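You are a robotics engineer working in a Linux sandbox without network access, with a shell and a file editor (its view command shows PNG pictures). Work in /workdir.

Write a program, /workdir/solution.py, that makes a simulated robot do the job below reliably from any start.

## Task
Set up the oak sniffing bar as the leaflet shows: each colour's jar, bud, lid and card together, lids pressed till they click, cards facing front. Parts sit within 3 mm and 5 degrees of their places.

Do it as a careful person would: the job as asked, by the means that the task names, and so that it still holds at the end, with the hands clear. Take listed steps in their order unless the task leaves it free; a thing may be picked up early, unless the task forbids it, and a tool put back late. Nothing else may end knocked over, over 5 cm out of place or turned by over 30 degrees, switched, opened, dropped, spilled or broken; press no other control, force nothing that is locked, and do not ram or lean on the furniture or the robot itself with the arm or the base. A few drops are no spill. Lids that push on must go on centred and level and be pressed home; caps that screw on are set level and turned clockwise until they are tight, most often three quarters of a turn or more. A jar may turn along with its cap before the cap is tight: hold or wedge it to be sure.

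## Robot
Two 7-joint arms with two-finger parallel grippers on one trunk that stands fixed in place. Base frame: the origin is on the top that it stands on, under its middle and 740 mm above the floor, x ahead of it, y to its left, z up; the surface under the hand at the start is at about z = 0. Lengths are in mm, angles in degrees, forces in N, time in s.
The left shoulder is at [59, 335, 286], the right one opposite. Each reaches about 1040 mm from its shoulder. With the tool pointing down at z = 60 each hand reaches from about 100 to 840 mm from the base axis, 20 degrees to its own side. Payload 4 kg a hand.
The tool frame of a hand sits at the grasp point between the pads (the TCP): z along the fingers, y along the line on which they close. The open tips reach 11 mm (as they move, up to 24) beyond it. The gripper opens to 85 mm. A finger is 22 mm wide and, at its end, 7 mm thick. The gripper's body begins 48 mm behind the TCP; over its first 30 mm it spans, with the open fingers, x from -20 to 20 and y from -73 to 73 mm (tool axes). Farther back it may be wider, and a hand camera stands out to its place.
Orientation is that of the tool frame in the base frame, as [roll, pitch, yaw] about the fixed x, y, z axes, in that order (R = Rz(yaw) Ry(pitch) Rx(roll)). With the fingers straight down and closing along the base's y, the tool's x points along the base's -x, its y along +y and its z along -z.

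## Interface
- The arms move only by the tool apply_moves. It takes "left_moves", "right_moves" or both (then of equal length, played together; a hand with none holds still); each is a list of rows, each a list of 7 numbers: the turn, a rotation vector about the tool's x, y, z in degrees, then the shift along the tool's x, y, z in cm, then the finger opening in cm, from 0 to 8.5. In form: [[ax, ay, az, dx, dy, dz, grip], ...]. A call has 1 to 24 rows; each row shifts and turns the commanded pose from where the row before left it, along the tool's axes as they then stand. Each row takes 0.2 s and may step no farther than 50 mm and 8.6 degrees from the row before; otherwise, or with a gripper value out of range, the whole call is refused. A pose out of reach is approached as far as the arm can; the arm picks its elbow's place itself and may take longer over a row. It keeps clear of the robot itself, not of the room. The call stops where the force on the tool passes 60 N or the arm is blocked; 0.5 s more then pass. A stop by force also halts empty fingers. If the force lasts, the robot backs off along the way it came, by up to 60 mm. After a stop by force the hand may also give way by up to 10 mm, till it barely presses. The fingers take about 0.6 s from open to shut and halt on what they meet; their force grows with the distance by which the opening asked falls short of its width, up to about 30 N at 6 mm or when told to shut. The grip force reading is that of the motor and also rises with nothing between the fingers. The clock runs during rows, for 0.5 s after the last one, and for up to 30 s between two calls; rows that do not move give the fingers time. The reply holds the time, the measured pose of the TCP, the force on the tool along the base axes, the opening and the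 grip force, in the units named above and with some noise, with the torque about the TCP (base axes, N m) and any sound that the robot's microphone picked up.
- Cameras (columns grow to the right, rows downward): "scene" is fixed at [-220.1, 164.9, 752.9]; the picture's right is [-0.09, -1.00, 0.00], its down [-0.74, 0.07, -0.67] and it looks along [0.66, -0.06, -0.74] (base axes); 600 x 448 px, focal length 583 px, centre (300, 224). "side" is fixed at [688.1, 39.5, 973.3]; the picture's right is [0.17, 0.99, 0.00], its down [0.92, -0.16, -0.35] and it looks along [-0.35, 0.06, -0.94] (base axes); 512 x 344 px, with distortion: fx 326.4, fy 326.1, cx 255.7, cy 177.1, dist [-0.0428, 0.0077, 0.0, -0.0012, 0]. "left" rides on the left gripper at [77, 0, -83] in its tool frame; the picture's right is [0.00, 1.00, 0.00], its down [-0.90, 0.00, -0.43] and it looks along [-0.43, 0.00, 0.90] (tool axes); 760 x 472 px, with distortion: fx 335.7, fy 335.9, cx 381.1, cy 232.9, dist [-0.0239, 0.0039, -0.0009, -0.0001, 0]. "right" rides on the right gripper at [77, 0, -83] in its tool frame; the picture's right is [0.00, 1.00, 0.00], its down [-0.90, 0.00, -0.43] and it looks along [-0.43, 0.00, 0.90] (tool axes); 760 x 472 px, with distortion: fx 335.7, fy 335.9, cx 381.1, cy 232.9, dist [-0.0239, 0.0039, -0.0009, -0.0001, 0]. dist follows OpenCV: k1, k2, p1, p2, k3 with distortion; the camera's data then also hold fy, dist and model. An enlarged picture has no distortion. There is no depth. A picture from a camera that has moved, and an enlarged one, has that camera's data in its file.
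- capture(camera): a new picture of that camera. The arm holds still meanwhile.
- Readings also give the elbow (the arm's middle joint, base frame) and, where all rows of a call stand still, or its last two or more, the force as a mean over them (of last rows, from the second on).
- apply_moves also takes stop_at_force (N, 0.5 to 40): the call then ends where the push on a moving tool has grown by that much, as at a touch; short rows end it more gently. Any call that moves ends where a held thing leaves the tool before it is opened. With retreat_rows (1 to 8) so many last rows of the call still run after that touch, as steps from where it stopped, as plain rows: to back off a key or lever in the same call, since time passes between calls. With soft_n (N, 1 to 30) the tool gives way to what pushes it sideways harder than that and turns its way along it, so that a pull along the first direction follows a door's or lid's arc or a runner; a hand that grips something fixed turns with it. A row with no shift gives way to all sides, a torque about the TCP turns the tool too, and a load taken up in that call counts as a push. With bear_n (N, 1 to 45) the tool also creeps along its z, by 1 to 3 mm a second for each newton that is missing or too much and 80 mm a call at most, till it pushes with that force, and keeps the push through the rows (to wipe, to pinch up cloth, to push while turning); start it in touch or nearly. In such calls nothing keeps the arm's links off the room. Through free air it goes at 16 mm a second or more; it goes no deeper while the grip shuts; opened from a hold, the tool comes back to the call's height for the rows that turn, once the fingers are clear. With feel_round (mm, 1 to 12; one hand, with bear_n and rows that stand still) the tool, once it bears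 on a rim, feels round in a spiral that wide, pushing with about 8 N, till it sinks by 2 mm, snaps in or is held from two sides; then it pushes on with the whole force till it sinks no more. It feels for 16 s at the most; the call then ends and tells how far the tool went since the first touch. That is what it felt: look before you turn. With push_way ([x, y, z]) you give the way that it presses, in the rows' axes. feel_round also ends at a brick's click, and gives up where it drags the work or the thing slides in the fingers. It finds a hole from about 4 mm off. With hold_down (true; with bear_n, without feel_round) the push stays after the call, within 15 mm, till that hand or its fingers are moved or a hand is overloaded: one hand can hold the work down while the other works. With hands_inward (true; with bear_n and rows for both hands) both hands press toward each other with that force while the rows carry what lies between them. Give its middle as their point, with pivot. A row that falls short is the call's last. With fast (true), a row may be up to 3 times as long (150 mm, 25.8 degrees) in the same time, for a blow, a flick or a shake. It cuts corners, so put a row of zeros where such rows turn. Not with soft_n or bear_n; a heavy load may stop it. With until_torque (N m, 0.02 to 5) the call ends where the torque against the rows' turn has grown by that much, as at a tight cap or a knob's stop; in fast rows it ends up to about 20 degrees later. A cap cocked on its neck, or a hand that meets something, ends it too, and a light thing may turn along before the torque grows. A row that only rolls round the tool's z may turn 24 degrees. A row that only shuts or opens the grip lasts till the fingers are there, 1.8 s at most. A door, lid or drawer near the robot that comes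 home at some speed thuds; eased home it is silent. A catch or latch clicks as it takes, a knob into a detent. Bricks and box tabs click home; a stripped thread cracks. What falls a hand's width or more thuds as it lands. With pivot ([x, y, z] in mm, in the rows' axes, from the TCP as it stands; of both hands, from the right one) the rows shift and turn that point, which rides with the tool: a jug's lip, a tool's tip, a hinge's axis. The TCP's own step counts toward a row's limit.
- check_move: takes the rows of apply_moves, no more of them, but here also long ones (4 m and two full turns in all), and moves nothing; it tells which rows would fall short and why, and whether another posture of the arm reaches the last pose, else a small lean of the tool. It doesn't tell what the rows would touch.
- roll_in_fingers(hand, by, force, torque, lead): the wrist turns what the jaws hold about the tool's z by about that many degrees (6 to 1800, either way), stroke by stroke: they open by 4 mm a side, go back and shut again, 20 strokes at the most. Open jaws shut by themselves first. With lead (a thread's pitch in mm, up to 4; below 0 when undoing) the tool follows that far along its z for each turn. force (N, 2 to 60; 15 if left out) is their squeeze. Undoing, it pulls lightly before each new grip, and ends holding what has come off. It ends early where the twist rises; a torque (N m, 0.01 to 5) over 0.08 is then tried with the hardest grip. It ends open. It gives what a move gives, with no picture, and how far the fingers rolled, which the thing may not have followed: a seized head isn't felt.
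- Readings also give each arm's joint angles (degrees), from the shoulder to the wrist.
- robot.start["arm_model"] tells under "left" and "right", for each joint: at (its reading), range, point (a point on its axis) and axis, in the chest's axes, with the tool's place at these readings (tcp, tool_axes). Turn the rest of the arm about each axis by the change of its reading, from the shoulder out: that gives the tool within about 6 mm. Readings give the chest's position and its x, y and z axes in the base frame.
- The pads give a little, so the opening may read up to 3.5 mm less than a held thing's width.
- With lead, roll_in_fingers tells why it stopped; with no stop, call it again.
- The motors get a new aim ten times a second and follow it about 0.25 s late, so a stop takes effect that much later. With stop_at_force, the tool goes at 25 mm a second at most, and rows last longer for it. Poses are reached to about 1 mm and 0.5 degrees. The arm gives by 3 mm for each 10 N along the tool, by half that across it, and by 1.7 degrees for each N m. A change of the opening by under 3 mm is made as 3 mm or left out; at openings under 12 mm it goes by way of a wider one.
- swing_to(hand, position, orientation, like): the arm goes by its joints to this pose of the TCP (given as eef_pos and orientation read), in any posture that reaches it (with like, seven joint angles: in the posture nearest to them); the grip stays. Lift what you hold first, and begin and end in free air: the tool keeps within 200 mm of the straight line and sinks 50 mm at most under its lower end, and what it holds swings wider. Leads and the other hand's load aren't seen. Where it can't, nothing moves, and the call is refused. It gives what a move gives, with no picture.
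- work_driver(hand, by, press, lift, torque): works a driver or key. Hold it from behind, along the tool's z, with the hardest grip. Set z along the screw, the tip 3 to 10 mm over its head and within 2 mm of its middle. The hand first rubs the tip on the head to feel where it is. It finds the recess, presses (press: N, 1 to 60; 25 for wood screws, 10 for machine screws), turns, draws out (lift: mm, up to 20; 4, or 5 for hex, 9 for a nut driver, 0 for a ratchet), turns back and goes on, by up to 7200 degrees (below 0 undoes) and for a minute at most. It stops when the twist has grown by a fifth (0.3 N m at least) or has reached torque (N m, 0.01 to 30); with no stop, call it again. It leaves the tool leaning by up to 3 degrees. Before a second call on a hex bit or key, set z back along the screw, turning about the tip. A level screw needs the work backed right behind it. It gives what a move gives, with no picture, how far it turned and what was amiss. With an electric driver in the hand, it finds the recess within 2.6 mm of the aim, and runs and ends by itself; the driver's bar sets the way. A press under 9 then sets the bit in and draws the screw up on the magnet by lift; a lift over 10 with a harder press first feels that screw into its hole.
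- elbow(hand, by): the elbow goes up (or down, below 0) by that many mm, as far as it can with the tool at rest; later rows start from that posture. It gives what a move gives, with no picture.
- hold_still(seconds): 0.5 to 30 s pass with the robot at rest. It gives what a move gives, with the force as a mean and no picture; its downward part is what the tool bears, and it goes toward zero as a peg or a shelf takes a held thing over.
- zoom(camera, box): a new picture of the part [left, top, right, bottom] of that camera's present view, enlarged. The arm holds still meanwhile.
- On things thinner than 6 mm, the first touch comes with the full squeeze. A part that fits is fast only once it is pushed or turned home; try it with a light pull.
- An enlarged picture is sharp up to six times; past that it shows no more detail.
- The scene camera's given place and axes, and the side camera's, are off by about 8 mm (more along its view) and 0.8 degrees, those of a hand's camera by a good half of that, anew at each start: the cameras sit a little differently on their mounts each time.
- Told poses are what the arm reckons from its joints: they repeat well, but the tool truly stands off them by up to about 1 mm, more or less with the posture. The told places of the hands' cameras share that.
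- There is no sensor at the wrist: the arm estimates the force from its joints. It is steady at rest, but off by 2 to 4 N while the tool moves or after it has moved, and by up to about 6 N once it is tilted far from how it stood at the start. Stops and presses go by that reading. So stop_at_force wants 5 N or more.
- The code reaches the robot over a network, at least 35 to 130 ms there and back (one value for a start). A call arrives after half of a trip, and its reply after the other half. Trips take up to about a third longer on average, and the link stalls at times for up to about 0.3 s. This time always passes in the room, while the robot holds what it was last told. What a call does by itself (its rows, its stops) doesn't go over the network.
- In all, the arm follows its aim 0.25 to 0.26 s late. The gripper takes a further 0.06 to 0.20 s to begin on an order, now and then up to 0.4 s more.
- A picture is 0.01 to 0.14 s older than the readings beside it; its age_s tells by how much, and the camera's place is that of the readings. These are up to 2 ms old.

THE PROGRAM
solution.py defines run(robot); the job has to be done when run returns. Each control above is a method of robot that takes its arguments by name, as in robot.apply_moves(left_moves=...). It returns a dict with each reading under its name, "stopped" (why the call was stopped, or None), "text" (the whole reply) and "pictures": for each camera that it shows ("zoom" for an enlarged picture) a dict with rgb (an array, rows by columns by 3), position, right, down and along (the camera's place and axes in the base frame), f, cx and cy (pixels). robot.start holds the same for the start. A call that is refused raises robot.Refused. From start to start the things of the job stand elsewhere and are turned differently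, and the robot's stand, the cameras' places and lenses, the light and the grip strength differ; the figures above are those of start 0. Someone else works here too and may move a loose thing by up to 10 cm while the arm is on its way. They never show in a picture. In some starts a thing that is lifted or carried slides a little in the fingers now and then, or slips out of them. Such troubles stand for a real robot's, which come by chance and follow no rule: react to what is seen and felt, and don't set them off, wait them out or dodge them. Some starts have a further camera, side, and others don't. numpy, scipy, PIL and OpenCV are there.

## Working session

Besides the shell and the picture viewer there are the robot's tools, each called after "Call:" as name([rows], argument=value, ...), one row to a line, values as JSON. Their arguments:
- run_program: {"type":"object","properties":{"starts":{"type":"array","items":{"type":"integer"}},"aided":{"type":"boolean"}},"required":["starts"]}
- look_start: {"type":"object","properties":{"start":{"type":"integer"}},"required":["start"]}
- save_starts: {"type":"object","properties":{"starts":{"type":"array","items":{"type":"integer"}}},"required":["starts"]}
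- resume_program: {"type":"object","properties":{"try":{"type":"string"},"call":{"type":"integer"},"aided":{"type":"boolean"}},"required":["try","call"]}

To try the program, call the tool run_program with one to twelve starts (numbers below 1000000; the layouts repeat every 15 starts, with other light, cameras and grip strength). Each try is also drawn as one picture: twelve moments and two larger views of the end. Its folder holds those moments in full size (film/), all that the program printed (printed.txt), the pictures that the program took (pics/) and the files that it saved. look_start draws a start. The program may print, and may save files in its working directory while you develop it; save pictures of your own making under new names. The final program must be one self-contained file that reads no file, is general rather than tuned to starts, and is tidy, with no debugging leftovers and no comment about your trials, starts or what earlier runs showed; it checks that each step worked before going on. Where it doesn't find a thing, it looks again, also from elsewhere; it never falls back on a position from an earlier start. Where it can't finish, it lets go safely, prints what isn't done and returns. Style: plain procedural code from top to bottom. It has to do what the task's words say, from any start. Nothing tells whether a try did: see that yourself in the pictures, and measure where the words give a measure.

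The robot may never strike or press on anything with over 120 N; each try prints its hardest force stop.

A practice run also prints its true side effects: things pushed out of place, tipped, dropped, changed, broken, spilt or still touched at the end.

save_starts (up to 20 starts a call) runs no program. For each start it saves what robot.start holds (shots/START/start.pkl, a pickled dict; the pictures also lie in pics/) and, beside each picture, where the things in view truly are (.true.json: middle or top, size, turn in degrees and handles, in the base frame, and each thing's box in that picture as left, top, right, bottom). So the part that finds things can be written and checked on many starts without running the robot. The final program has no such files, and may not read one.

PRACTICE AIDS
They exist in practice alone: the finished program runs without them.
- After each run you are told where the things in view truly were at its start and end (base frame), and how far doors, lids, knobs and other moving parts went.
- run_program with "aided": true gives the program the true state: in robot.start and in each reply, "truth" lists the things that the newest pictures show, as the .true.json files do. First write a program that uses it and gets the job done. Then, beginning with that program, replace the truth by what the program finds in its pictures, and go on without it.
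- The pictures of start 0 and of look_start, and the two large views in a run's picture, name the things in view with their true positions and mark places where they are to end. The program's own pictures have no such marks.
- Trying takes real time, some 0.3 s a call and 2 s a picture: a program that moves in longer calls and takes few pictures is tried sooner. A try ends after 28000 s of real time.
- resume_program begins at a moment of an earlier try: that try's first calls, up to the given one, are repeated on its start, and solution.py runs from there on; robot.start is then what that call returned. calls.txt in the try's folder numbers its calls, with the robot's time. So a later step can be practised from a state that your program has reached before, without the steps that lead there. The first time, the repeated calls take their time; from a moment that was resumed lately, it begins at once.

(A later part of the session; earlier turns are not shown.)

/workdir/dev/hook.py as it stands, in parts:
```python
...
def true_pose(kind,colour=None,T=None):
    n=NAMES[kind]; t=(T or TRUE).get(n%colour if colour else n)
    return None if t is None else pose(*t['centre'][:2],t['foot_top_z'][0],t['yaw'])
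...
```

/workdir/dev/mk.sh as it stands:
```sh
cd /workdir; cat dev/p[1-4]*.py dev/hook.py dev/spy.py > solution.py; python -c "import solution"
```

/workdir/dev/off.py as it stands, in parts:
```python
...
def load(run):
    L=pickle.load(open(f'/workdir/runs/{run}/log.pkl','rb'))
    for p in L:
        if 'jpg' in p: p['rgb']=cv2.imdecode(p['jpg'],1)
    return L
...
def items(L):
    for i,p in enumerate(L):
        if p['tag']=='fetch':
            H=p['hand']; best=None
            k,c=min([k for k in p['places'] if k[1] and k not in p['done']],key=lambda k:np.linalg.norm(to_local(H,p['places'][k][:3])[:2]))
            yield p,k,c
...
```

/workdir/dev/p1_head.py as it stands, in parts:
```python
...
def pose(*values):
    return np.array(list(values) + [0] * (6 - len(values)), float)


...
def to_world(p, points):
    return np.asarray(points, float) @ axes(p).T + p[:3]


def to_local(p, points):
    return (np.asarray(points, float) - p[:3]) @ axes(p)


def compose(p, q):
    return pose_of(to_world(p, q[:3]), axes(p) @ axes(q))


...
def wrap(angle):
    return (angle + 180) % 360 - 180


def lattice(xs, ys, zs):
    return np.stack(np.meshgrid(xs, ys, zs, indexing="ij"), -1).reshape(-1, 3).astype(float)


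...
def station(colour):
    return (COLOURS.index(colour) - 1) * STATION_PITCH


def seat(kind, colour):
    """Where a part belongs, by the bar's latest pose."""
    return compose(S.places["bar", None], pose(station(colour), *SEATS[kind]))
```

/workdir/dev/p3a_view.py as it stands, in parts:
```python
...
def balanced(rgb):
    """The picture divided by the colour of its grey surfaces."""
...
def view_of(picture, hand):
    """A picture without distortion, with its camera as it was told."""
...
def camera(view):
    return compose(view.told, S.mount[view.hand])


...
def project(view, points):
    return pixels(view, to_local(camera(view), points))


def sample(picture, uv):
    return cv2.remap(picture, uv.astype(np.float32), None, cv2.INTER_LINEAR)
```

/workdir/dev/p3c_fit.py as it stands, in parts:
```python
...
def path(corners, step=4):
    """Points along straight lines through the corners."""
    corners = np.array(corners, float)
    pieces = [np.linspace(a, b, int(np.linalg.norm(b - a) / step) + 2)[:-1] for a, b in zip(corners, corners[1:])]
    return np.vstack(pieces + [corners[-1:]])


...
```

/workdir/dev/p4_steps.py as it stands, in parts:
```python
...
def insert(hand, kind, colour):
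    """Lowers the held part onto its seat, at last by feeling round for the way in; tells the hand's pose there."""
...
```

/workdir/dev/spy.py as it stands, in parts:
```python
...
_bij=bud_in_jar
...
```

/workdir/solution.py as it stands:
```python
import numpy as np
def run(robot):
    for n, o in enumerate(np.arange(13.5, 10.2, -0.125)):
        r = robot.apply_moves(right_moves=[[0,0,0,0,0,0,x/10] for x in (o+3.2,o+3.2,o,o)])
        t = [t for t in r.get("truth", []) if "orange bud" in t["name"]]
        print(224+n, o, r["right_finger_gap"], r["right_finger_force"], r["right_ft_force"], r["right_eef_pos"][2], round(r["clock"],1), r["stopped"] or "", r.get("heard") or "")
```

Call:
resume_program(try="084_start68", call=223, aided=true)

```text
start 68: the program ran to its end; ended at 374 s after 27 calls; force stops 0; side effects: sb bud orange is still touched; picture: runs/088_start68/film.png
truly, at the start (base frame, mm): oak jar bar middle [292.0, -77.0, 14.0], turned -37.0 degrees; green sniffing jar middle [2.0, 148.0, 26.0], turned -65.0 degrees; green bud middle [388.0, -388.0, 14.0], turned 32.0 degrees; green name card middle [525.0, -196.0, 63.0], turned -51.0 degrees; orange sniffing jar middle [144.0, 124.0, 26.0], turned -32.0 degrees; orange bud middle [324.0, -317.0, 14.0], turned 46.0 degrees; orange name card middle [554.0, -172.0, 63.0], turned -51.0 degrees; purple sniffing jar middle [37.0, -88.0, 26.0], turned -38.0 degrees; purple bud middle [356.0, -353.0, 14.0], turned 60.0 degrees; purple name card middle [495.0, -219.0, 63.0], turned -51.0 degrees; green lens lid middle [234.0, 192.0, 8.0], turned -53.0 degrees; orange lens lid middle [64.0, 91.0, 8.0], turned -52.0 degrees; purple lens lid middle [75.0, 203.0, 8.0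], turned -27.0 degrees; leaflet middle [520.0, 172.0, 133.0], turned -51.0 degrees; sample tray middle [356.0, -353.0, 4.0], turned -48.0 degrees; card holder middle [524.0, -196.0, 13.0], turned -51.0 degrees
truly, at the end (base frame, mm): oak jar bar middle [292.0, -77.0, 14.0], turned -37.0 degrees; green sniffing jar middle [211.0, -27.0, 41.0], turned -71.0 degrees; green bud middle [208.0, -27.0, 45.0], turned 144.0 degrees; green name card middle [525.0, -196.0, 63.0], turned -51.0 degrees; orange sniffing jar middle [286.0, -84.0, 41.0], turned 156.0 degrees; orange bud middle [325.0, -317.0, 14.0], turned 47.0 degrees; orange name card middle [554.0, -172.0, 63.0], turned -51.0 degrees; purple sniffing jar middle [364.0, -140.0, 41.0], turned -31.0 degrees; purple bud middle [356.0, -353.0, 14.0], turned 60.0 degrees; purple name card middle [495.0, -219.0, 63.0], turned -51.0 degrees; green lens lid middle [234.0, 192.0, 8.0], turned -53.0 degrees; orange lens lid middle [64.0, 91.0, 8.0], turned -52.0 degrees; purple lens lid middle [75.0, 203.0, 8.0], turned -27.0 degrees; sample tray middle [356.0, -353.0, 4.0], turned -48.0 degrees; card holder middle [524.0, -196.0, 13.0], turned -51.0 degrees
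224 13.5 13.5 0.0 [-0.7, 0.1, 1.8] 44.2 336.8  
225 13.375 13.5 0.0 [-0.7, 0.1, 2.0] 44.1 338.1  
226 13.25 12.8 0.0 [-1.3, 0.5, 2.3] 44.4 339.5  
227 13.125 12.8 0.1 [-1.3, 0.6, 1.9] 44.3 340.9  
228 13.0 12.8 0.0 [-1.3, 0.4, 1.8] 44.3 342.2  
229 12.875 12.8 0.1 [-1.0, 0.4, 2.1] 44.3 343.6  
230 12.75 12.8 0.1 [-1.4, 0.4, 2.1] 44.3 345.0  
231 12.625 12.8 0.0 [-1.3, 0.4, 2.1] 44.3 346.4  
232 12.5 12.8 0.1 [-0.9, 0.5, 1.9] 44.2 347.8  
233 12.375 12.5 0.7 [-0.6, 0.9, 2.0] 44.3 349.6  
234 12.25 12.5 0.4 [-0.8, 0.7, 2.3] 44.3 351.0  
235 12.125 12.5 0.4 [-0.7, 0.9, 2.0] 44.4 352.4  
236 12.0 12.8 0.2 [-0.5, 0.9, 1.9] 44.4 353.8  
237 11.875 12.0 1.3 [-0.7, 0.8, 2.0] 44.5 355.1  
238 11.75 12.0 1.5 [-1.2, 0.9, 1.6] 44.4 356.5  
239 11.625 12.0 0.4 [-1.0, 1.0, 2.8] 44.7 357.9  
240 11.5 11.5 0.8 [-0.6, 1.3, 2.7] 44.9 359.2  
241 11.375 11.5 0.9 [-0.7, 1.1, 2.3] 44.9 360.6  
242 11.25 11.5 0.0 [-0.5, 1.3, 2.8] 45.2 362.0  
243 11.125 11.5 2.3 [0.5, 1.0, 2.3] 44.6 363.4  
244 11.0 10.5 0.5 [0.1, 1.4, 1.5] 44.6 365.4 stopped in row 4 (right hand): the held thing left the tool; the commanded pose is now the measured one 
245 10.875 10.8 0.1 [0.1, 1.3, 1.5] 44.6 366.7  
246 10.75 10.8 0.0 [0.0, 1.3, 1.6] 44.6 368.1  
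247 10.625 10.8 0.0 [0.1, 1.4, 1.5] 44.6 369.5  
248 10.5 10.8 0.1 [-0.1, 0.7, 1.2] 44.6 370.9  
249 10.375 10.8 0.2 [0.2, 0.9, 1.1] 44.6 372.2  
250 10.25 10.5 1.2 [-0.2, 0.9, 1.2] 44.6 373.6
```

```bash
cd /workdir; grep -l roll_in_fingers dev/*.py runs/*/solution.py | head -20; grep -h "side effects\|broken" runs/*/printed.txt | head; ls runs | awk -F_ '{print $1}' | uniq | tr '\n' ' '; echo; for f in dev/e[1-9].py dev/x[1-9].py; do echo "$f $(wc -l < $f) $(head -c 150 $f | tr '\n' ' ')"; done
```

```text
002 003 004 006 007 008 009 010 011 012 013 014 015 016 017 018 019 020 021 022 023 024 025 026 027 028 029 030 031 032 033 034 035 036 037 038 039 040 041 042 043 044 045 046 047 048 049 050 051 052 053 054 055 056 057 058 059 060 061 062 063 064 065 066 067 068 069 070 071 072 073 074 075 076 077 078 079 080 081 082 083 084 085 086 087 088 
dev/e1.py 13 def run(robot):     init(robot)     for h in('left','right'):         w=where(h); move(h,[[w[0],w[1],430,w[3]]]); show(h,'up')     for h,s in(('left',
dev/e2.py 29 def zoom_on(h,P,r,tag):     p,R=tool(h); s=S['robot'].start['pictures'][h]; p0,R0=tool(h,S['robot'].start)     M=R0.T@np.array([s['right'],s['down'],s
dev/e3.py 27 def run(robot):     init(robot)     T={t['name']:t for t in robot.start['truth']}     home()     h='right'     b=np.array(T['oak jar bar']['centre']);
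dev/e4.py 58 def run(robot):     init(robot); truth('oak jar bar')     home()     bar=truth('oak jar bar'); b=np.array([441.8,54.6,0]); by=-76.15; B=rz(by)     X=d
dev/e5.py 15 def run(robot):     init(robot); h='right'; n='purple name card'; S['right_grip']=0     w=where(h); W=np.array([441.8,54.6,0])+rz(-76.15)@[96,42,0]; y
dev/e6.py 25 def go(h,points,g=None,step=45.,**opt):     if g is not None: S[h+'_grip']=g     rows=rows_through(S[h+'_aim'],points,S[h+'_grip'],step)     for i in 
dev/e7.py 21 def run(robot):     init(robot); h='right'; n='purple name card'; S['right_grip']=0     w=where(h); W=np.array([441.8,54.6,0])+rz(-76.15)@[96,42,0]; y
dev/e8.py 23 def run(robot):     init(robot); h='left'; S['left_grip']=66     b=np.array([441.8,54.6,0]); by=-76.15; B=rz(by); X=dict(green=-96,orange=0,purple=96)
dev/e9.py 14 def run(robot):     init(robot); h='right'; n='purple name card'; S['right_grip']=0     w=where(h); W=np.array([441.8,54.6,0])+rz(-76.15)@[96,42,0]; y
dev/x1.py 13 def run(robot):     restore(robot); h=S.active; rng=np.random.default_rng(2)     lift(h,10)     for c,(a,b) in zip(COLOURS,((24.2,20.4),(25,19.5),(32,
dev/x2.py 33  def rolled(A,roll,h,gap):     return compose(compose(A,pose(0,0,0,0,0,roll)),pose(0,0,h+finger_reach(gap))) def run(robot):     S.robot,S.readings,S.
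dev/x3.py 25  def run(robot):     S.robot,S.readings,S.clicks=robot,robot.start,0     S.opening={'right':0,'left':85}; S.load=dict.fromkeys(SIDE); S.places={}; S.d
dev/x4.py 21  def run(robot):     S.robot,S.readings,S.clicks=robot,robot.start,0     S.opening={'right':0,'left':85}; S.load=dict.fromkeys(SIDE); S.places={}; S.d
dev/x5.py 18  def run(robot):     S.robot,S.readings,S.clicks=robot,robot.start,0     S.opening={'left':85,'right':0}; S.load=dict.fromkeys(SIDE); S.places={}; S.d
dev/x6.py 38  def run(robot):     S.robot,S.readings,S.clicks=robot,robot.start,0     S.load=dict.fromkeys(SIDE); S.places={}; S.done=set(); S.mount=dict.fromkeys(
dev/x7.py 34  def run(robot):     S.robot,S.readings,S.clicks=robot,robot.start,0     S.load=dict.fromkeys(SIDE); S.places={}; S.done=set(); S.mount=dict.fromkeys(
dev/x8.py 13 def _run(robot):     restore(robot); colour=COL; out={}     hand,grip=approach(grasps("card",seat("card",colour)),30,45,[("card",colour)]); grasp=comp
dev/x9.py 23 def show(tag):     command('capture',camera='scene'); command('capture',camera=S.active)     t=TRUE['green name card']; print(tag,t['centre'],t['size'
```

```bash
cd /workdir; cat > solution.py <<'E'
import numpy as np
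def show(robot, tag, r, text=False):
    t = [t for t in robot.capture(camera="right").get("truth", []) if "orange bud" in t["name"]]
    print(tag, r["right_finger_gap"], r["right_finger_force"], r["right_ft_force"], r["right_eef_pos"], r["right_orientation"], round(r["clock"],1), r["stopped"] or "", r.get("heard") or "", [(x["centre"], x["yaw"], x["tilt"]) for x in t])
    if text: print([l for l in r["text"].split("\n") if not l.startswith(("left", "right_", "chest"))])
def run(robot):
    r = robot.apply_moves(right_moves=[[0,0,0,0,0,0.9,2.6]]*1+[[0,0,0,0,0,0,2.6]]); show(robot, "down", r)
    r = robot.roll_in_fingers(hand="right", by=-30, force=3, lead=-4); show(robot, "roll", r, True)
    g = r["right_finger_gap"]
    r = robot.hold_still(seconds=2); show(robot, "still", r)
    r = robot.apply_moves(right_moves=[[0,0,0,0,0,-1,g/10]]*2); show(robot, "up", r)
    r = robot.hold_still(seconds=4); show(robot, "still", r)
E
```

```text
(no output)
```

Call:
resume_program(try="084_start68", call=223, aided=true)

```text
start 68: the program ran to its end; ended at 350 s after 10 calls; force stops 0; side effects: sb bud orange broken; picture: runs/089_start68/film.png
truly, at the start (base frame, mm): oak jar bar middle [292.0, -77.0, 14.0], turned -37.0 degrees; green sniffing jar middle [2.0, 148.0, 26.0], turned -65.0 degrees; green bud middle [388.0, -388.0, 14.0], turned 32.0 degrees; green name card middle [525.0, -196.0, 63.0], turned -51.0 degrees; orange sniffing jar middle [144.0, 124.0, 26.0], turned -32.0 degrees; orange bud middle [324.0, -317.0, 14.0], turned 46.0 degrees; orange name card middle [554.0, -172.0, 63.0], turned -51.0 degrees; purple sniffing jar middle [37.0, -88.0, 26.0], turned -38.0 degrees; purple bud middle [356.0, -353.0, 14.0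], turned 60.0 degrees; purple name card middle [495.0, -219.0, 63.0], turned -51.0 degrees; green lens lid middle [234.0, 192.0, 8.0], turned -53.0 degrees; orange lens lid middle [64.0, 91.0, 8.0], turned -52.0 degrees; purple lens lid middle [75.0, 203.0, 8.0], turned -27.0 degrees; leaflet middle [520.0, 172.0, 133.0], turned -51.0 degrees; sample tray middle [356.0, -353.0, 4.0], turned -48.0 degrees; card holder middle [524.0, -196.0, 13.0], turned -51.0 degrees
truly, at the end (base frame, mm): oak jar bar middle [292.0, -77.0, 14.0], turned -37.0 degrees; green sniffing jar middle [211.0, -27.0, 41.0], turned -71.0 degrees; green bud middle [208.0, -27.0, 45.0], turned 144.0 degrees; green name card middle [525.0, -196.0, 63.0], turned -51.0 degrees; orange sniffing jar middle [286.0, -84.0, 41.0], turned 156.0 degrees; orange bud middle [308.0, -312.0, 10.0], turned 77.0 degrees; orange name card middle [554.0, -172.0, 63.0], turned -51.0 degrees; purple sniffing jar middle [364.0, -140.0, 41.0], turned -31.0 degrees; purple bud middle [356.0, -353.0, 14.0], turned 60.0 degrees; purple name card middle [495.0, -219.0, 63.0], turned -51.0 degrees; green lens lid middle [234.0, 192.0, 8.0], turned -53.0 degrees; orange lens lid middle [64.0, 91.0, 8.0], turned -52.0 degrees; purple lens lid middle [75.0, 203.0, 8.0], turned -27.0 degrees; sample tray middle [356.0, -353.0, 4.0], turned -48.0 degrees; card holder middle [524.0, -196.0, 13.0], turned -51.0 degrees
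down 25.5 0.1 [0.7, 0.5, 2.9] [325.0, -318.1, 36.0] [-180.0, -0.3, 46.6] 336.2   [([324.0, -317.0, 14.0], 46.0, 0)]
roll 14.8 0.1 [0.6, 0.7, 1.9] [324.3, -317.0, 37.7] [179.8, -0.3, 76.9] 341.7   [([323.0, -316.0, 15.0], 77.0, 33)]
['clock: 341.7', 'fingers rolled: -30.0', 'strokes: 1']
still 14.8 0.3 [0.5, 0.8, 1.9] [324.3, -317.0, 37.6] [179.8, -0.3, 76.9] 344.4   [([323.0, -316.0, 15.0], 77.0, 33)]
up 14.8 0.0 [-0.2, -0.6, 1.7] [324.2, -317.8, 58.3] [179.7, -0.3, 76.9] 345.5   [([308.0, -312.0, 10.0], 77.0, 119)]
still 14.8 0.0 [-0.3, -0.4, 1.5] [323.9, -317.8, 57.9] [179.8, -0.3, 76.9] 350.2   [([308.0, -312.0, 10.0], 77.0, 119)]
```

```bash
cd /workdir; cat > solution.py <<'E'
def run(robot):
    print({k[6:]: v for k, v in robot.start.items() if k.startswith("right_f") or k=="right_eef_pos"}, robot.start["stopped"])
    r = robot.capture(camera="right")
    for t in r.get("truth", []):
        if "orange bud" in t["name"]:
            print(t)
E
ls runs/084_start68/pics | sed -n '1,400p' | grep png | tr '\n' ' ' | cut -c1-1500
```

```text
000_left.png 000_right.png 000_scene.png 000_side.png 011_right.png 016_right.png 023_left.png 029_left.png 033_left.png 038_left.png 041_left.png 045_left.png 048_left.png 052_left.png 056_left.png 060_left.png 068_right.png 073_right.png 076_right.png 080_right.png 083_right.png 087_right.png 090_right.png 094_right.png 097_right.png 101_right.png 103_right.png 113_right.png 116_right.png 120_right.png 124_right.png 126_right.png 134_right.png 139_right.png 143_right.png 150_left.png 153_left.png 165_left.png 168_left.png 172_left.png 179_right.png 181_right.png 220_right.png 226_right.png 232_right.png 240_right.png 243_right.png 245_right.png 293_right.png 299_right.png 305_right.png 311_right.png 316_right.png 326_right.png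 329_right.png 331_right.png 368_right.png 372_right.png 380_right.png 384_right.png 385_zoom.png 400_right.png 401_zoom.png 404_right.png 405_zoom.png 408_right.png 409_zoom.png 422_right.png 423_zoom.png 435_right.png 436_zoom.png 439_right.png 441_right.png 449_right.png 454_right.png 456_right.png 462_right.png 468_right.png 474_right.png 477_right.png 487_right.png 493_right.png 500_right.png 502_right.png 504_right.png 509_right.png 512_right.png 531_right.png 536_right.png 549_right.png 551_right.png 555_right.png 558_right.png 568_right.png 575_right.png 581_right.png 584_right.png 592_right.png 597_right.png 600_right.png 603_right.png 610_right.png 616_right.png 618_right.png 626_right.png 630_right.png 646_right.png 649_right.png 651_right.p
```

Call:
resume_program(try="084_start68", call=249, aided=true)

```text
start 68: the program ran to its end; ended at 372 s after 1 calls; force stops 0; side effects: sb bud orange broken; sb bud orange is still touched; picture: runs/090_start68/film.png
truly, at the start (base frame, mm): oak jar bar middle [292.0, -77.0, 14.0], turned -37.0 degrees; green sniffing jar middle [2.0, 148.0, 26.0], turned -65.0 degrees; green bud middle [388.0, -388.0, 14.0], turned 32.0 degrees; green name card middle [525.0, -196.0, 63.0], turned -51.0 degrees; orange sniffing jar middle [144.0, 124.0, 26.0], turned -32.0 degrees; orange bud middle [324.0, -317.0, 14.0], turned 46.0 degrees; orange name card middle [554.0, -172.0, 63.0], turned -51.0 degrees; purple sniffing jar middle [37.0, -88.0, 26.0], turned -38.0 degrees; purple bud middle [356.0, -353.0, 14.0], turned 60.0 degrees; purple name card middle [495.0, -219.0, 63.0], turned -51.0 degrees; green lens lid middle [234.0, 192.0, 8.0], turned -53.0 degrees; orange lens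 lid middle [64.0, 91.0, 8.0], turned -52.0 degrees; purple lens lid middle [75.0, 203.0, 8.0], turned -27.0 degrees; leaflet middle [520.0, 172.0, 133.0], turned -51.0 degrees; sample tray middle [356.0, -353.0, 4.0], turned -48.0 degrees; card holder middle [524.0, -196.0, 13.0], turned -51.0 degrees
truly, at the end (base frame, mm): oak jar bar middle [292.0, -77.0, 14.0], turned -37.0 degrees; green sniffing jar middle [211.0, -27.0, 41.0], turned -71.0 degrees; green bud middle [208.0, -27.0, 45.0], turned 144.0 degrees; green name card middle [525.0, -196.0, 63.0], turned -51.0 degrees; orange sniffing jar middle [286.0, -84.0, 41.0], turned 156.0 degrees; orange bud middle [325.0, -316.0, 14.0], turned 47.0 degrees; orange name card middle [554.0, -172.0, 63.0], turned -51.0 degrees; purple sniffing jar middle [364.0, -140.0, 41.0], turned -31.0 degrees; purple bud middle [356.0, -353.0, 14.0], turned 60.0 degrees; purple name card middle [495.0, -219.0, 63.0], turned -51.0 degrees; green lens lid middle [234.0, 192.0, 8.0], turned -53.0 degrees; orange lens lid middle [64.0, 91.0, 8.0], turned -52.0 degrees; purple lens lid middle [75.0, 203.0, 8.0], turned -27.0 degrees; sample tray middle [356.0, -353.0, 4.0], turned -48.0 degrees; card holder middle [524.0, -196.0, 13.0], turned -51.0 degrees
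{'eef_pos': [324.8, -317.6, 44.1], 'ft_force': [0.5, 0.3, 1.8], 'finger_gap': 10.8, 'finger_force': 0.6} None
{'name': 'orange bud', 'centre': [325.0, -316.0, 14.0], 'size': [34.0, 22.0, 19.0], 'yaw': 47.0, 'tilt': 0, 'foot_top_z': [4.0, 23.0]}
```

Call:
resume_program(try="084_start68", call=241, aided=true)

```text
start 68: the program ran to its end; ended at 361 s after 1 calls; force stops 0; side effects: sb bud orange is still touched; picture: runs/091_start68/film.png
truly, at the start (base frame, mm): oak jar bar middle [292.0, -77.0, 14.0], turned -37.0 degrees; green sniffing jar middle [2.0, 148.0, 26.0], turned -65.0 degrees; green bud middle [388.0, -388.0, 14.0], turned 32.0 degrees; green name card middle [525.0, -196.0, 63.0], turned -51.0 degrees; orange sniffing jar middle [144.0, 124.0, 26.0], turned -32.0 degrees; orange bud middle [324.0, -317.0, 14.0], turned 46.0 degrees; orange name card middle [554.0, -172.0, 63.0], turned -51.0 degrees; purple sniffing jar middle [37.0, -88.0, 26.0], turned -38.0 degrees; purple bud middle [356.0, -353.0, 14.0], turned 60.0 degrees; purple name card middle [495.0, -219.0, 63.0], turned -51.0 degrees; green lens lid middle [234.0, 192.0, 8.0], turned -53.0 degrees; orange lens lid middle [64.0, 91.0, 8.0], turned -52.0 degrees; purple lens lid middle [75.0, 203.0, 8.0], turned -27.0 degrees; leaflet middle [520.0, 172.0, 133.0], turned -51.0 degrees; sample tray middle [356.0, -353.0, 4.0], turned -48.0 degrees; card holder middle [524.0, -196.0, 13.0], turned -51.0 degrees
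truly, at the end (base frame, mm): oak jar bar middle [292.0, -77.0, 14.0], turned -37.0 degrees; green sniffing jar middle [211.0, -27.0, 41.0], turned -71.0 degrees; green bud middle [208.0, -27.0, 45.0], turned 144.0 degrees; green name card middle [525.0, -196.0, 63.0], turned -51.0 degrees; orange sniffing jar middle [286.0, -84.0, 41.0], turned 156.0 degrees; orange bud middle [325.0, -317.0, 14.0], turned 47.0 degrees; orange name card middle [554.0, -172.0, 63.0], turned -51.0 degrees; purple sniffing jar middle [364.0, -140.0, 41.0], turned -31.0 degrees; purple bud middle [356.0, -353.0, 14.0], turned 60.0 degrees; purple name card middle [495.0, -219.0, 63.0], turned -51.0 degrees; green lens lid middle [234.0, 192.0, 8.0], turned -53.0 degrees; orange lens lid middle [64.0, 91.0, 8.0], turned -52.0 degrees; purple lens lid middle [75.0, 203.0, 8.0], turned -27.0 degrees; sample tray middle [356.0, -353.0, 4.0], turned -48.0 degrees; card holder middle [524.0, -196.0, 13.0], turned -51.0 degrees
{'eef_pos': [325.0, -317.7, 45.2], 'ft_force': [0.0, 0.8, 2.4], 'finger_gap': 11.5, 'finger_force': 0.3} None
{'name': 'orange bud', 'centre': [325.0, -317.0, 14.0], 'size': [34.0, 22.0, 19.0], 'yaw': 47.0, 'tilt': 0, 'foot_top_z': [4.0, 23.0]}
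```

```bash
cd /workdir; cat > solution.py <<'E'
def run(robot):
    r = robot.capture(camera="scene")
E
grep -h "^C " runs/07[25]_*/printed.txt | sed -E 's/^C . .*\[([^]]*)\] t([0-9]+)$/\1 t\2/' | tr '\n' ';'
```

```text
-1,-1 y-2|-0,-0 y4 t0;-1,-1 y3|-1,-0 y3 t60;0,-1 y2|-1,-1 y-2 t0;-2,-1 y-3|-2,-1 y2 t0;-0,-0 y0|0,-1 y2 t0;0,-1 y2|1,-1 y-1 t0;-1,0 y-1|-2,0 y-1 t0;-1,-1 y-3|-1,-0 y-3 t0;-1,-0 y-1|-2,-0 y1 t60;-1,-1 y2|-1,-0 y3 t1;-2,0 y1|-3,0 y1 t60;-0,0 y1|-1,0 y-1 t0;-0,0 y1|-1,1 y0 t0;-0,-0 y1|-2,-1 y0 t0;1,-0 y0|0,-1 y1 t0;-1,-1 y-1|-1,-1 y1 t0;-1,-1 y-2|-2,-0 y-2 t0;-1,-0 y2|-1,-0 y0 t0;-0,-0 y0|-0,-1 y-2 t0;1,-0 y-3|2,-1 y0 t0;1,-0 y1|-1,-1 y4 t61;-0,-1 y-2|1,-1 y2 t0;1,-0 y0|1,1 y1 t0;-0,-1 y-3|-1,-1 y0 t60;0,-1 y1|-0,-1 y3 t0;-2,-0 y-1|-2,0 y0 t0;1,-0 y-1|0,0 y0 t0;2,-0 y0|1,-0 y-3 t120;0,-1 y0|-0,-1 y0 t0;-0,-1 y-3|-0,-2 y0 t0;-0,-1 y0|-0,-1 y2 t0;-1,-1 y-3|-0,-1 y-3 t0;-0,-0 y1|-1,-1 y3 t0;-1,-0 y-2|-2,-0 y2 t0;-0,-1 y0|-0,-0 y1 t0;1,-1 y1|1,-2 y1 t0;0,-0 y-1|-1,-1 y2 t0;0,-1 y-1|-2,-1 y1 t0;-1,-1 y-2|-1,-1 y-1 t0;-0,-0 y-2|0,-1 y0 t0;-1,-0 y1|-1,1 y0 t0;-0,1 y-1|-1,0 y0 t0;-2,-0 y0|1,-1 y4 t0;-1,-1 y-3|0,-1 y0 t0;
```

Call:
resume_program(try="084_start63", call=411)

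```text
start 63: the program ran to its end; ended at 601 s after 1 calls; force stops 0; side effects: none; picture: runs/092_start63/film.png
truly, at the start (base frame, mm): oak jar bar middle [302.0, -53.0, 14.0], turned -64.0 degrees; green sniffing jar middle [-6.0, 116.0, 26.0], turned -29.0 degrees; green bud middle [336.0, -415.0, 14.0], turned 14.0 degrees; green name card middle [528.0, -175.0, 63.0], turned -9.0 degrees; orange sniffing jar middle [136.0, 130.0, 26.0], turned -39.0 degrees; orange bud middle [297.0, -327.0, 14.0], turned 28.0 degrees; orange name card middle [534.0, -138.0, 63.0], turned -9.0 degrees; purple sniffing jar middle [93.0, -53.0, 26.0], turned -45.0 degrees; purple bud middle [316.0, -371.0, 14.0], turned 42.0 degrees; purple name card middle [522.0, -213.0, 63.0], turned -9.0 degrees; green lens lid middle [297.0, 169.0, 8.0], turned -51.0 degrees; orange lens lid middle [53.0, 188.0, 8.0], turned -53.0 degrees; purple lens lid middle [150.0, 260.0, 8.0], turned -56.0 degrees; leaflet middle [509.0, 195.0, 133.0], turned -49.0 degrees; card holder middle [528.0, -177.0, 13.0], turned -9.0 degrees; sample tray middle [316.0, -371.0, 4.0], turned -66.0 degrees
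truly, at the end (base frame, mm): oak jar bar middle [302.0, -53.0, 14.0], turned -64.0 degrees; green sniffing jar middle [253.0, 30.0, 41.0], turned -47.0 degrees; green bud middle [252.0, 29.0, 45.0], turned 123.0 degrees; green name card middle [528.0, -175.0, 63.0], turned -9.0 degrees; orange sniffing jar middle [296.0, -56.0, 41.0], turned -69.0 degrees; orange bud middle [295.0, -57.0, 45.0], turned 121.0 degrees; orange name card middle [534.0, -138.0, 63.0], turned -9.0 degrees; purple sniffing jar middle [338.0, -142.0, 41.0], turned -106.0 degrees; purple bud middle [336.0, -142.0, 45.0], turned 116.0 degrees; purple name card middle [522.0, -213.0, 63.0], turned -9.0 degrees; green lens lid middle [297.0, 169.0, 8.0], turned -51.0 degrees; orange lens lid middle [53.0, 188.0, 8.0], turned -53.0 degrees; purple lens lid middle [150.0, 260.0, 8.0], turned -56.0 degrees; card holder middle [528.0, -177.0, 13.0], turned -9.0 degrees; sample tray middle [316.0, -372.0, 4.0], turned -66.0 degrees; leaflet middle [509.0, 195.0, 133.0], turned -49.0 degrees
```

```bash
cd /workdir; ls runs/084_start63/pics | grep zoom.png | tr '\n' ' '; python3 - <<'E'
import cv2,glob,numpy as np
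f=sorted(glob.glob('runs/084_start63/pics/*zoom.png')); ims=[cv2.imread(x) for x in f]; print(ims[0].shape)
h,w=ims[0].shape[:2]
sel=[ims[2],ims[5],ims[7]]
cv2.imwrite('dev/m1.png',np.hstack([cv2.resize(i,(560,560),interpolation=cv2.INTER_AREA) for i in sel]))
E
```

```text
389_zoom.png 400_zoom.png 412_zoom.png 416_zoom.png 428_zoom.png 440_zoom.png 444_zoom.png 455_zoom.png (473, 760, 3)
```

View /workdir/dev/m1.png

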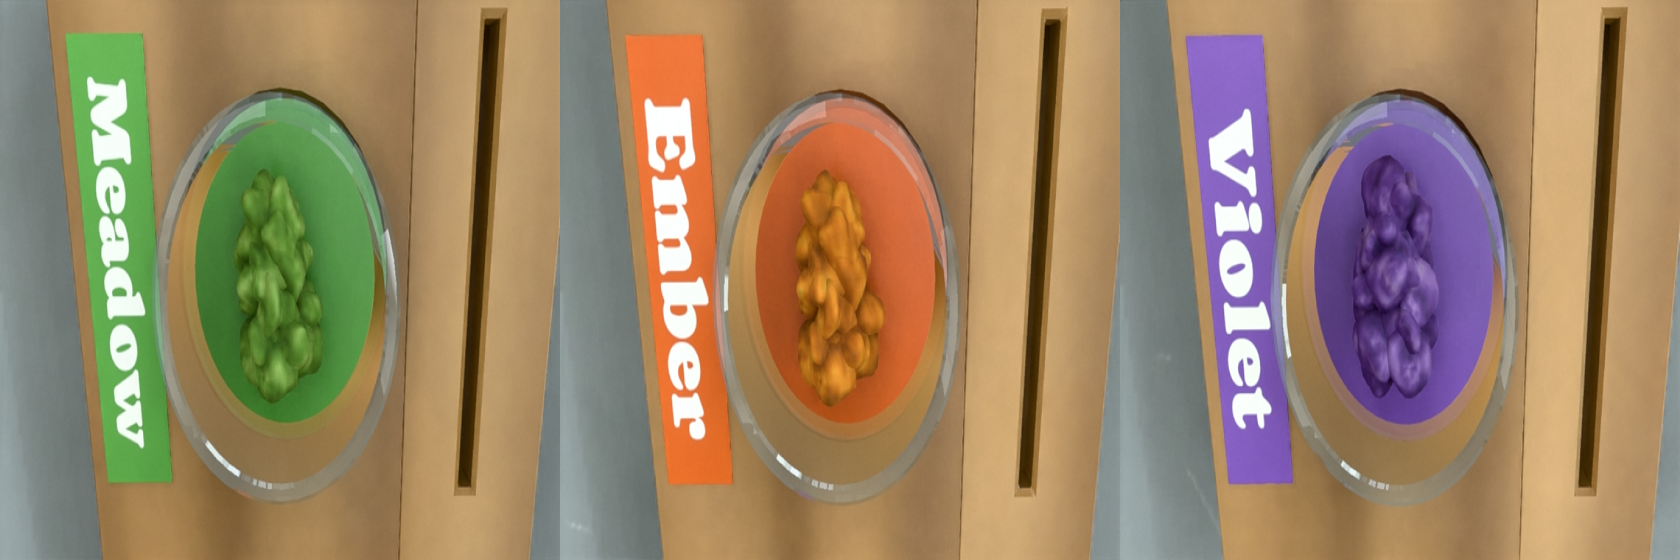

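```bash
cd /workdir; sh dev/mk.sh; cat > dev/t19.py <<'E'
import sys,pickle,glob; sys.path.insert(0,'/workdir')
import numpy as np, cv2
from solution import *
import solution as s
D=[]
for run in sorted(glob.glob('runs/0[679]*/log.pkl')):
    if run<'runs/069': continue
    L=pickle.load(open(run,'rb'))
    for i,q in enumerate(L):
        if not q['zoom'] or not L[i-1]['tag'].startswith('top'): continue
        c=L[i-1]['tag'].split()[1]; t=q['truth'][c+' bud']; b=q['truth']['oak jar bar']
        p=dict(q); p['rgb']=cv2.imdecode(p['jpg'],1); S.mount={p['cam']:p['mount']}; S.places=q['places']; v=view_of(p,p['cam'])
        st=seat('bud',c); r=s._bij(v,c)
        g=np.arange(-24,24.1,0.2); pts=lattice(g,g,[12]).reshape(len(g),len(g),3)
        patch=sample(balanced(p['rgb'].astype(np.float32)),project(v,to_world(st,pts)))
        tb=compose(true_pose('bar',None,q['truth']),pose(station(c),*SEATS['bud']))
        D.append(dict(run=run[5:-8],n=q['n'],c=c,patch=patch.astype(np.float16),est=r,xy=to_local(tb,t['centre'])[:2],yaw=wrap(t['yaw']-st[3]),tilt=t['tilt'],eye=to_local(st,camera(v)[:3])))
pickle.dump(D,open('dev/t19.pkl','wb')); print(len(D))
seen=set(); ims=[]
for d in D[::-1]:
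    if (d['run'],d['c']) in seen: continue
    seen.add((d['run'],d['c']))
    M=cv2.getRotationMatrix2D((120+d['est'][1]*5,120+d['est'][0]*5),-d['yaw'],1); M[:,2]-=np.array([d['est'][1],d['est'][0]])*5
    im=d['patch'].astype(np.float32); im=(np.clip(im/np.percentile(im[60:180,80:160],99),0,1)*255).astype(np.uint8)[...,::-1]
    im=cv2.warpAffine(im,M,(241,241))[20:221,50:191].copy(); cv2.line(im,(70,0),(70,200),(255,255,255),1)
    cv2.putText(im,'%s t%d e%d'%(d['run'][9:],d['tilt'],wrap(2*(d['yaw']-d['est'][3]))/2),(2,12),0,.45,(255,255,255),1); ims.append((d['tilt']//30,im))
ims=[i for _,i in sorted(ims[:44],key=lambda x:x[0])]
while len(ims)%11: ims.append(ims[0]*0)
cv2.imwrite('dev/m1.png',np.vstack([np.hstack(ims[i:i+11]) for i in range(0,len(ims),11)]))
E
python3 dev/t19.py
```

```text
90
```

View /workdir/dev/m1.png

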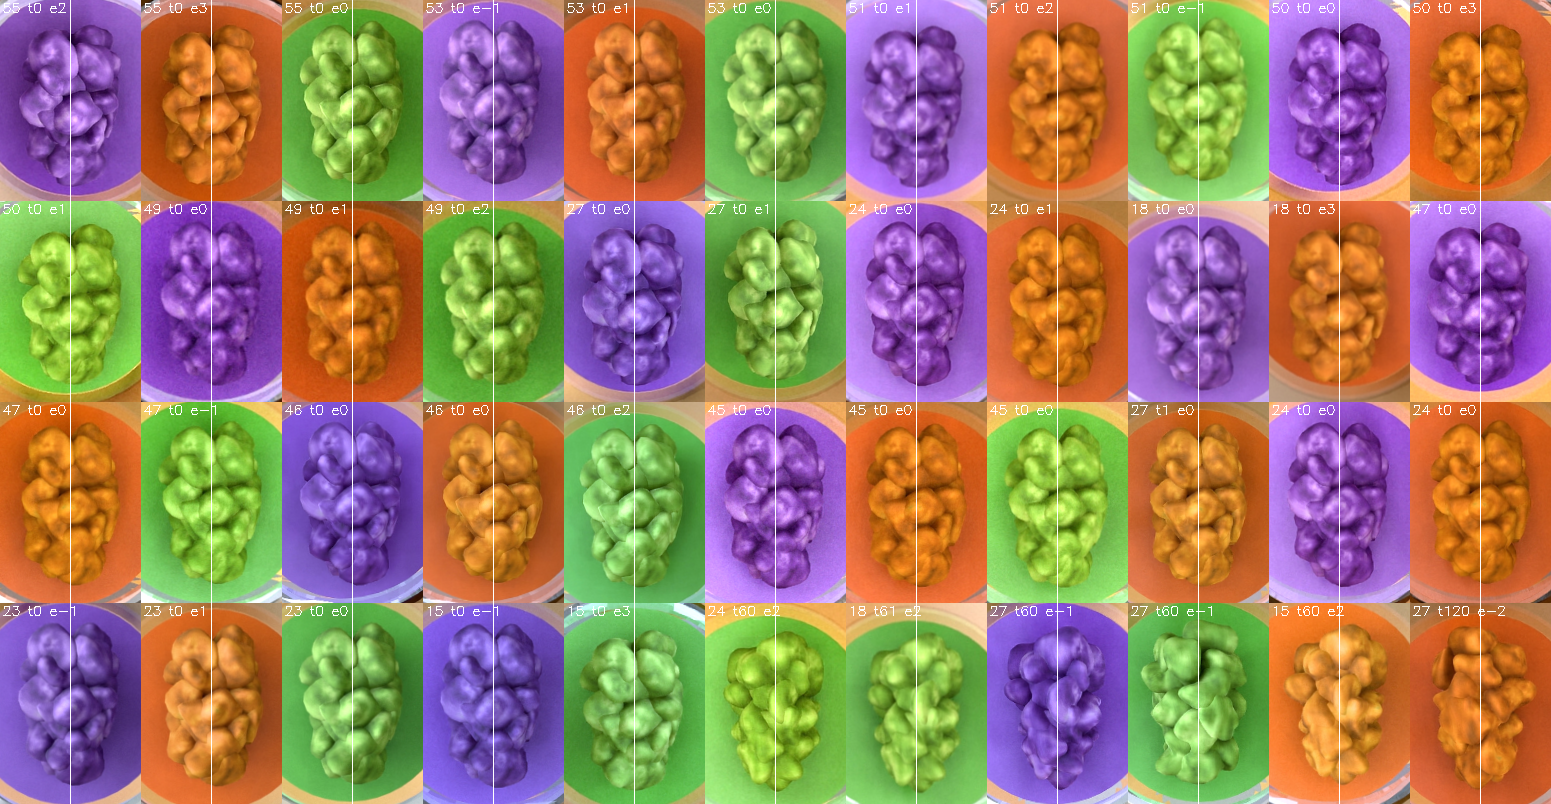

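```bash
cd /workdir; ls start0 start0/pics shots/0 shots/0/pics pics | head -50; python3 -c "
import json;d=json.load(open('shots/0/pics/000_scene.true.json'));print(str(d)[:2500])"
```

```text
pics:

shots/0:
pics
start.pkl

shots/0/pics:
000_left.json
000_left.png
000_left.true.json
000_right.json
000_right.png
000_right.true.json
000_scene.json
000_scene.png
000_scene.true.json
000_side.json
000_side.png
000_side.true.json

start0:
pics

start0/pics:
000_left.json
000_left.png
000_right.json
000_right.png
000_scene.json
000_scene.png
000_side.json
000_side.png
{'time_s': 0.0, 'things': [{'name': 'oak jar bar', 'centre': [427.0, 78.0, 14.0], 'size': [300.0, 124.0, 27.0], 'yaw': -153.0, 'tilt': 0, 'foot_top_z': [0.0, 27.0], 'box': [246, 152, 406, 304]}, {'name': 'green sniffing jar', 'centre': [426.0, 439.0, 26.0], 'size': [50.0, 50.0, 52.0], 'yaw': -171.0, 'tilt': 0, 'foot_top_z': [0.0, 52.0], 'box': [80, 208, 119, 251]}, {'name': 'green bud', 'centre': [125.0, 28.0, 14.0], 'size': [34.0, 22.0, 19.0], 'yaw': -36.0, 'tilt': 0, 'foot_top_z': [4.0, 23.0], 'box': [370, 375, 390, 397]}, {'name': 'green name card', 'centre': [247.0, -126.0, 63.0], 'size': [70.0, 3.0, 115.0], 'yaw': -124.0, 'tilt': 1, 'foot_top_z': [5.0, 120.0], 'box': [455, 247, 511, 287]}, {'name': 'orange sniffing jar', 'centre': [540.0, 270.0, 26.0], 'size': [50.0, 50.0, 52.0], 'yaw': -126.0, 'tilt': 0, 'foot_top_z': [0.0, 52.0], 'box': [190, 155, 222, 195]}, {'name': 'orange bud', 'centre': [167.0, 114.0, 14.0], 'size': [34.0, 22.0, 19.0], 'yaw': -22.0, 'tilt': 0, 'foot_top_z': [4.0, 23.0], 'box': [305, 351, 322, 373]}, {'name': 'orange name card', 'centre': [279.0, -147.0, 63.0], 'size': [70.0, 3.0, 115.0], 'yaw': -124.0, 'tilt': 1, 'foot_top_z': [5.0, 120.0], 'box': [464, 229, 519, 267]}, {'name': 'purple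 sniffing jar', 'centre': [398.0, 336.0, 26.0], 'size': [50.0, 50.0, 52.0], 'yaw': -161.0, 'tilt': 0, 'foot_top_z': [0.0, 52.0], 'box': [144, 216, 181, 260]}, {'name': 'purple bud', 'centre': [146.0, 71.0, 14.0], 'size': [34.0, 22.0, 19.0], 'yaw': -8.0, 'tilt': 0, 'foot_top_z': [4.0, 23.0], 'box': [339, 362, 354, 385]}, {'name': 'purple name card', 'centre': [216.0, -105.0, 63.0], 'size': [70.0, 3.0, 115.0], 'yaw': -124.0, 'tilt': 1, 'foot_top_z': [5.0, 120.0], 'box': [438, 266, 503, 329]}, {'name': 'green lens lid', 'centre': [660.0, 173.0, 8.0], 'size': [56.0, 56.0, 16.0], 'yaw': -133.0, 'tilt': 0, 'foot_top_z': [0.0, 16.0], 'box': [244, 125, 274, 149]}, {'name': 'orange lens lid', 'centre': [514.0, 365.0, 8.0], 'size': [56.0, 56.0, 16.0], 'yaw': -129.0, 'tilt': 0, 'foot_top_z': [0.0, 16.0], 'box': [136, 182, 170, 210]}, {'name': 'purple lens lid', 'centre': [743.0, 212.0, 8.0], 'size': [56.0, 56.0, 16.0], 'yaw': -165.0, 'tilt': 0, 'foot_top_z': [0.0, 16.0], 'box': [224, 100, 253, 123]}, {'name': 'leaflet', 'centre': [572.0, -139.0, 133.0], 'size': [420.0, 193.0, 265.0], 'yaw': -139.0, 'tilt': 0, 'foot_top_z': [0.0, 265.0], 'box': [311, 0, 600, 242]}, {'name': 'card holder', 'centre': [246.0, -125.0, 13.0], 'size': [92.0, 100.0, 26.0], 'yaw': -
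```

View /workdir/start0/pics/000_scene.png

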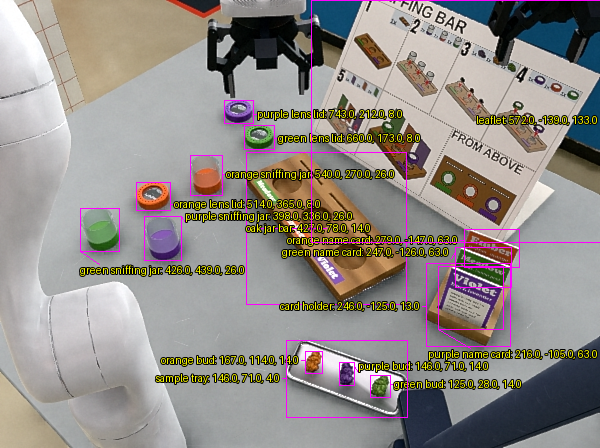

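```bash
cd /workdir; ls; ls dev | head -100; wc -l dev/p[1-4]*.py; cat dev/final.sh dev/mk.sh
```

```text
dev
pics
runs
shots
solution.py
start0
b10.sh
base0.py
c1.py
cam.py
consts.txt
e084.txt
e1.py
e2.py
e3.py
e4.py
e5.py
e6.py
e7.py
e8.py
e9.py
final.sh
geo1.pkl
geo1.py
go.py
hook.py
judge.py
lay.py
m1.png
m2.png
mk.sh
mkres.py
mont.py
off.py
old
old2
old3
old4
old5
p1_head.py
p2_move.py
p3a_view.py
p3b_find.py
p3c_fit.py
p3d_look.py
p4_steps.py
pinches.py
restore.py
spy.py
stub.py
sub.py
t1.py
t10.py
t11.py
t12.pkl
t12.py
t13.py
t14.py
t15.py
t16.pkl
t16.py
t17.py
t18.py
t19.pkl
t19.py
t2.py
t3.py
t4.py
t5.py
t6.py
t7.pkl
t7.py
t8.py
t9.py
x1.py
x10.py
x11.py
x2.py
x3.py
x4.py
x5.py
x6.py
x7.py
x8.py
x9.py
  142 dev/p1_head.py
  258 dev/p2_move.py
   53 dev/p3a_view.py
  113 dev/p3b_find.py
  119 dev/p3c_fit.py
  261 dev/p3d_look.py
  408 dev/p4_steps.py
 1354 total
cd /workdir; cat dev/p[1-4]*.py > solution.py; python3 -c "import solution"
cd /workdir; cat dev/p[1-4]*.py dev/hook.py dev/spy.py > solution.py; python -c "import solution"
```

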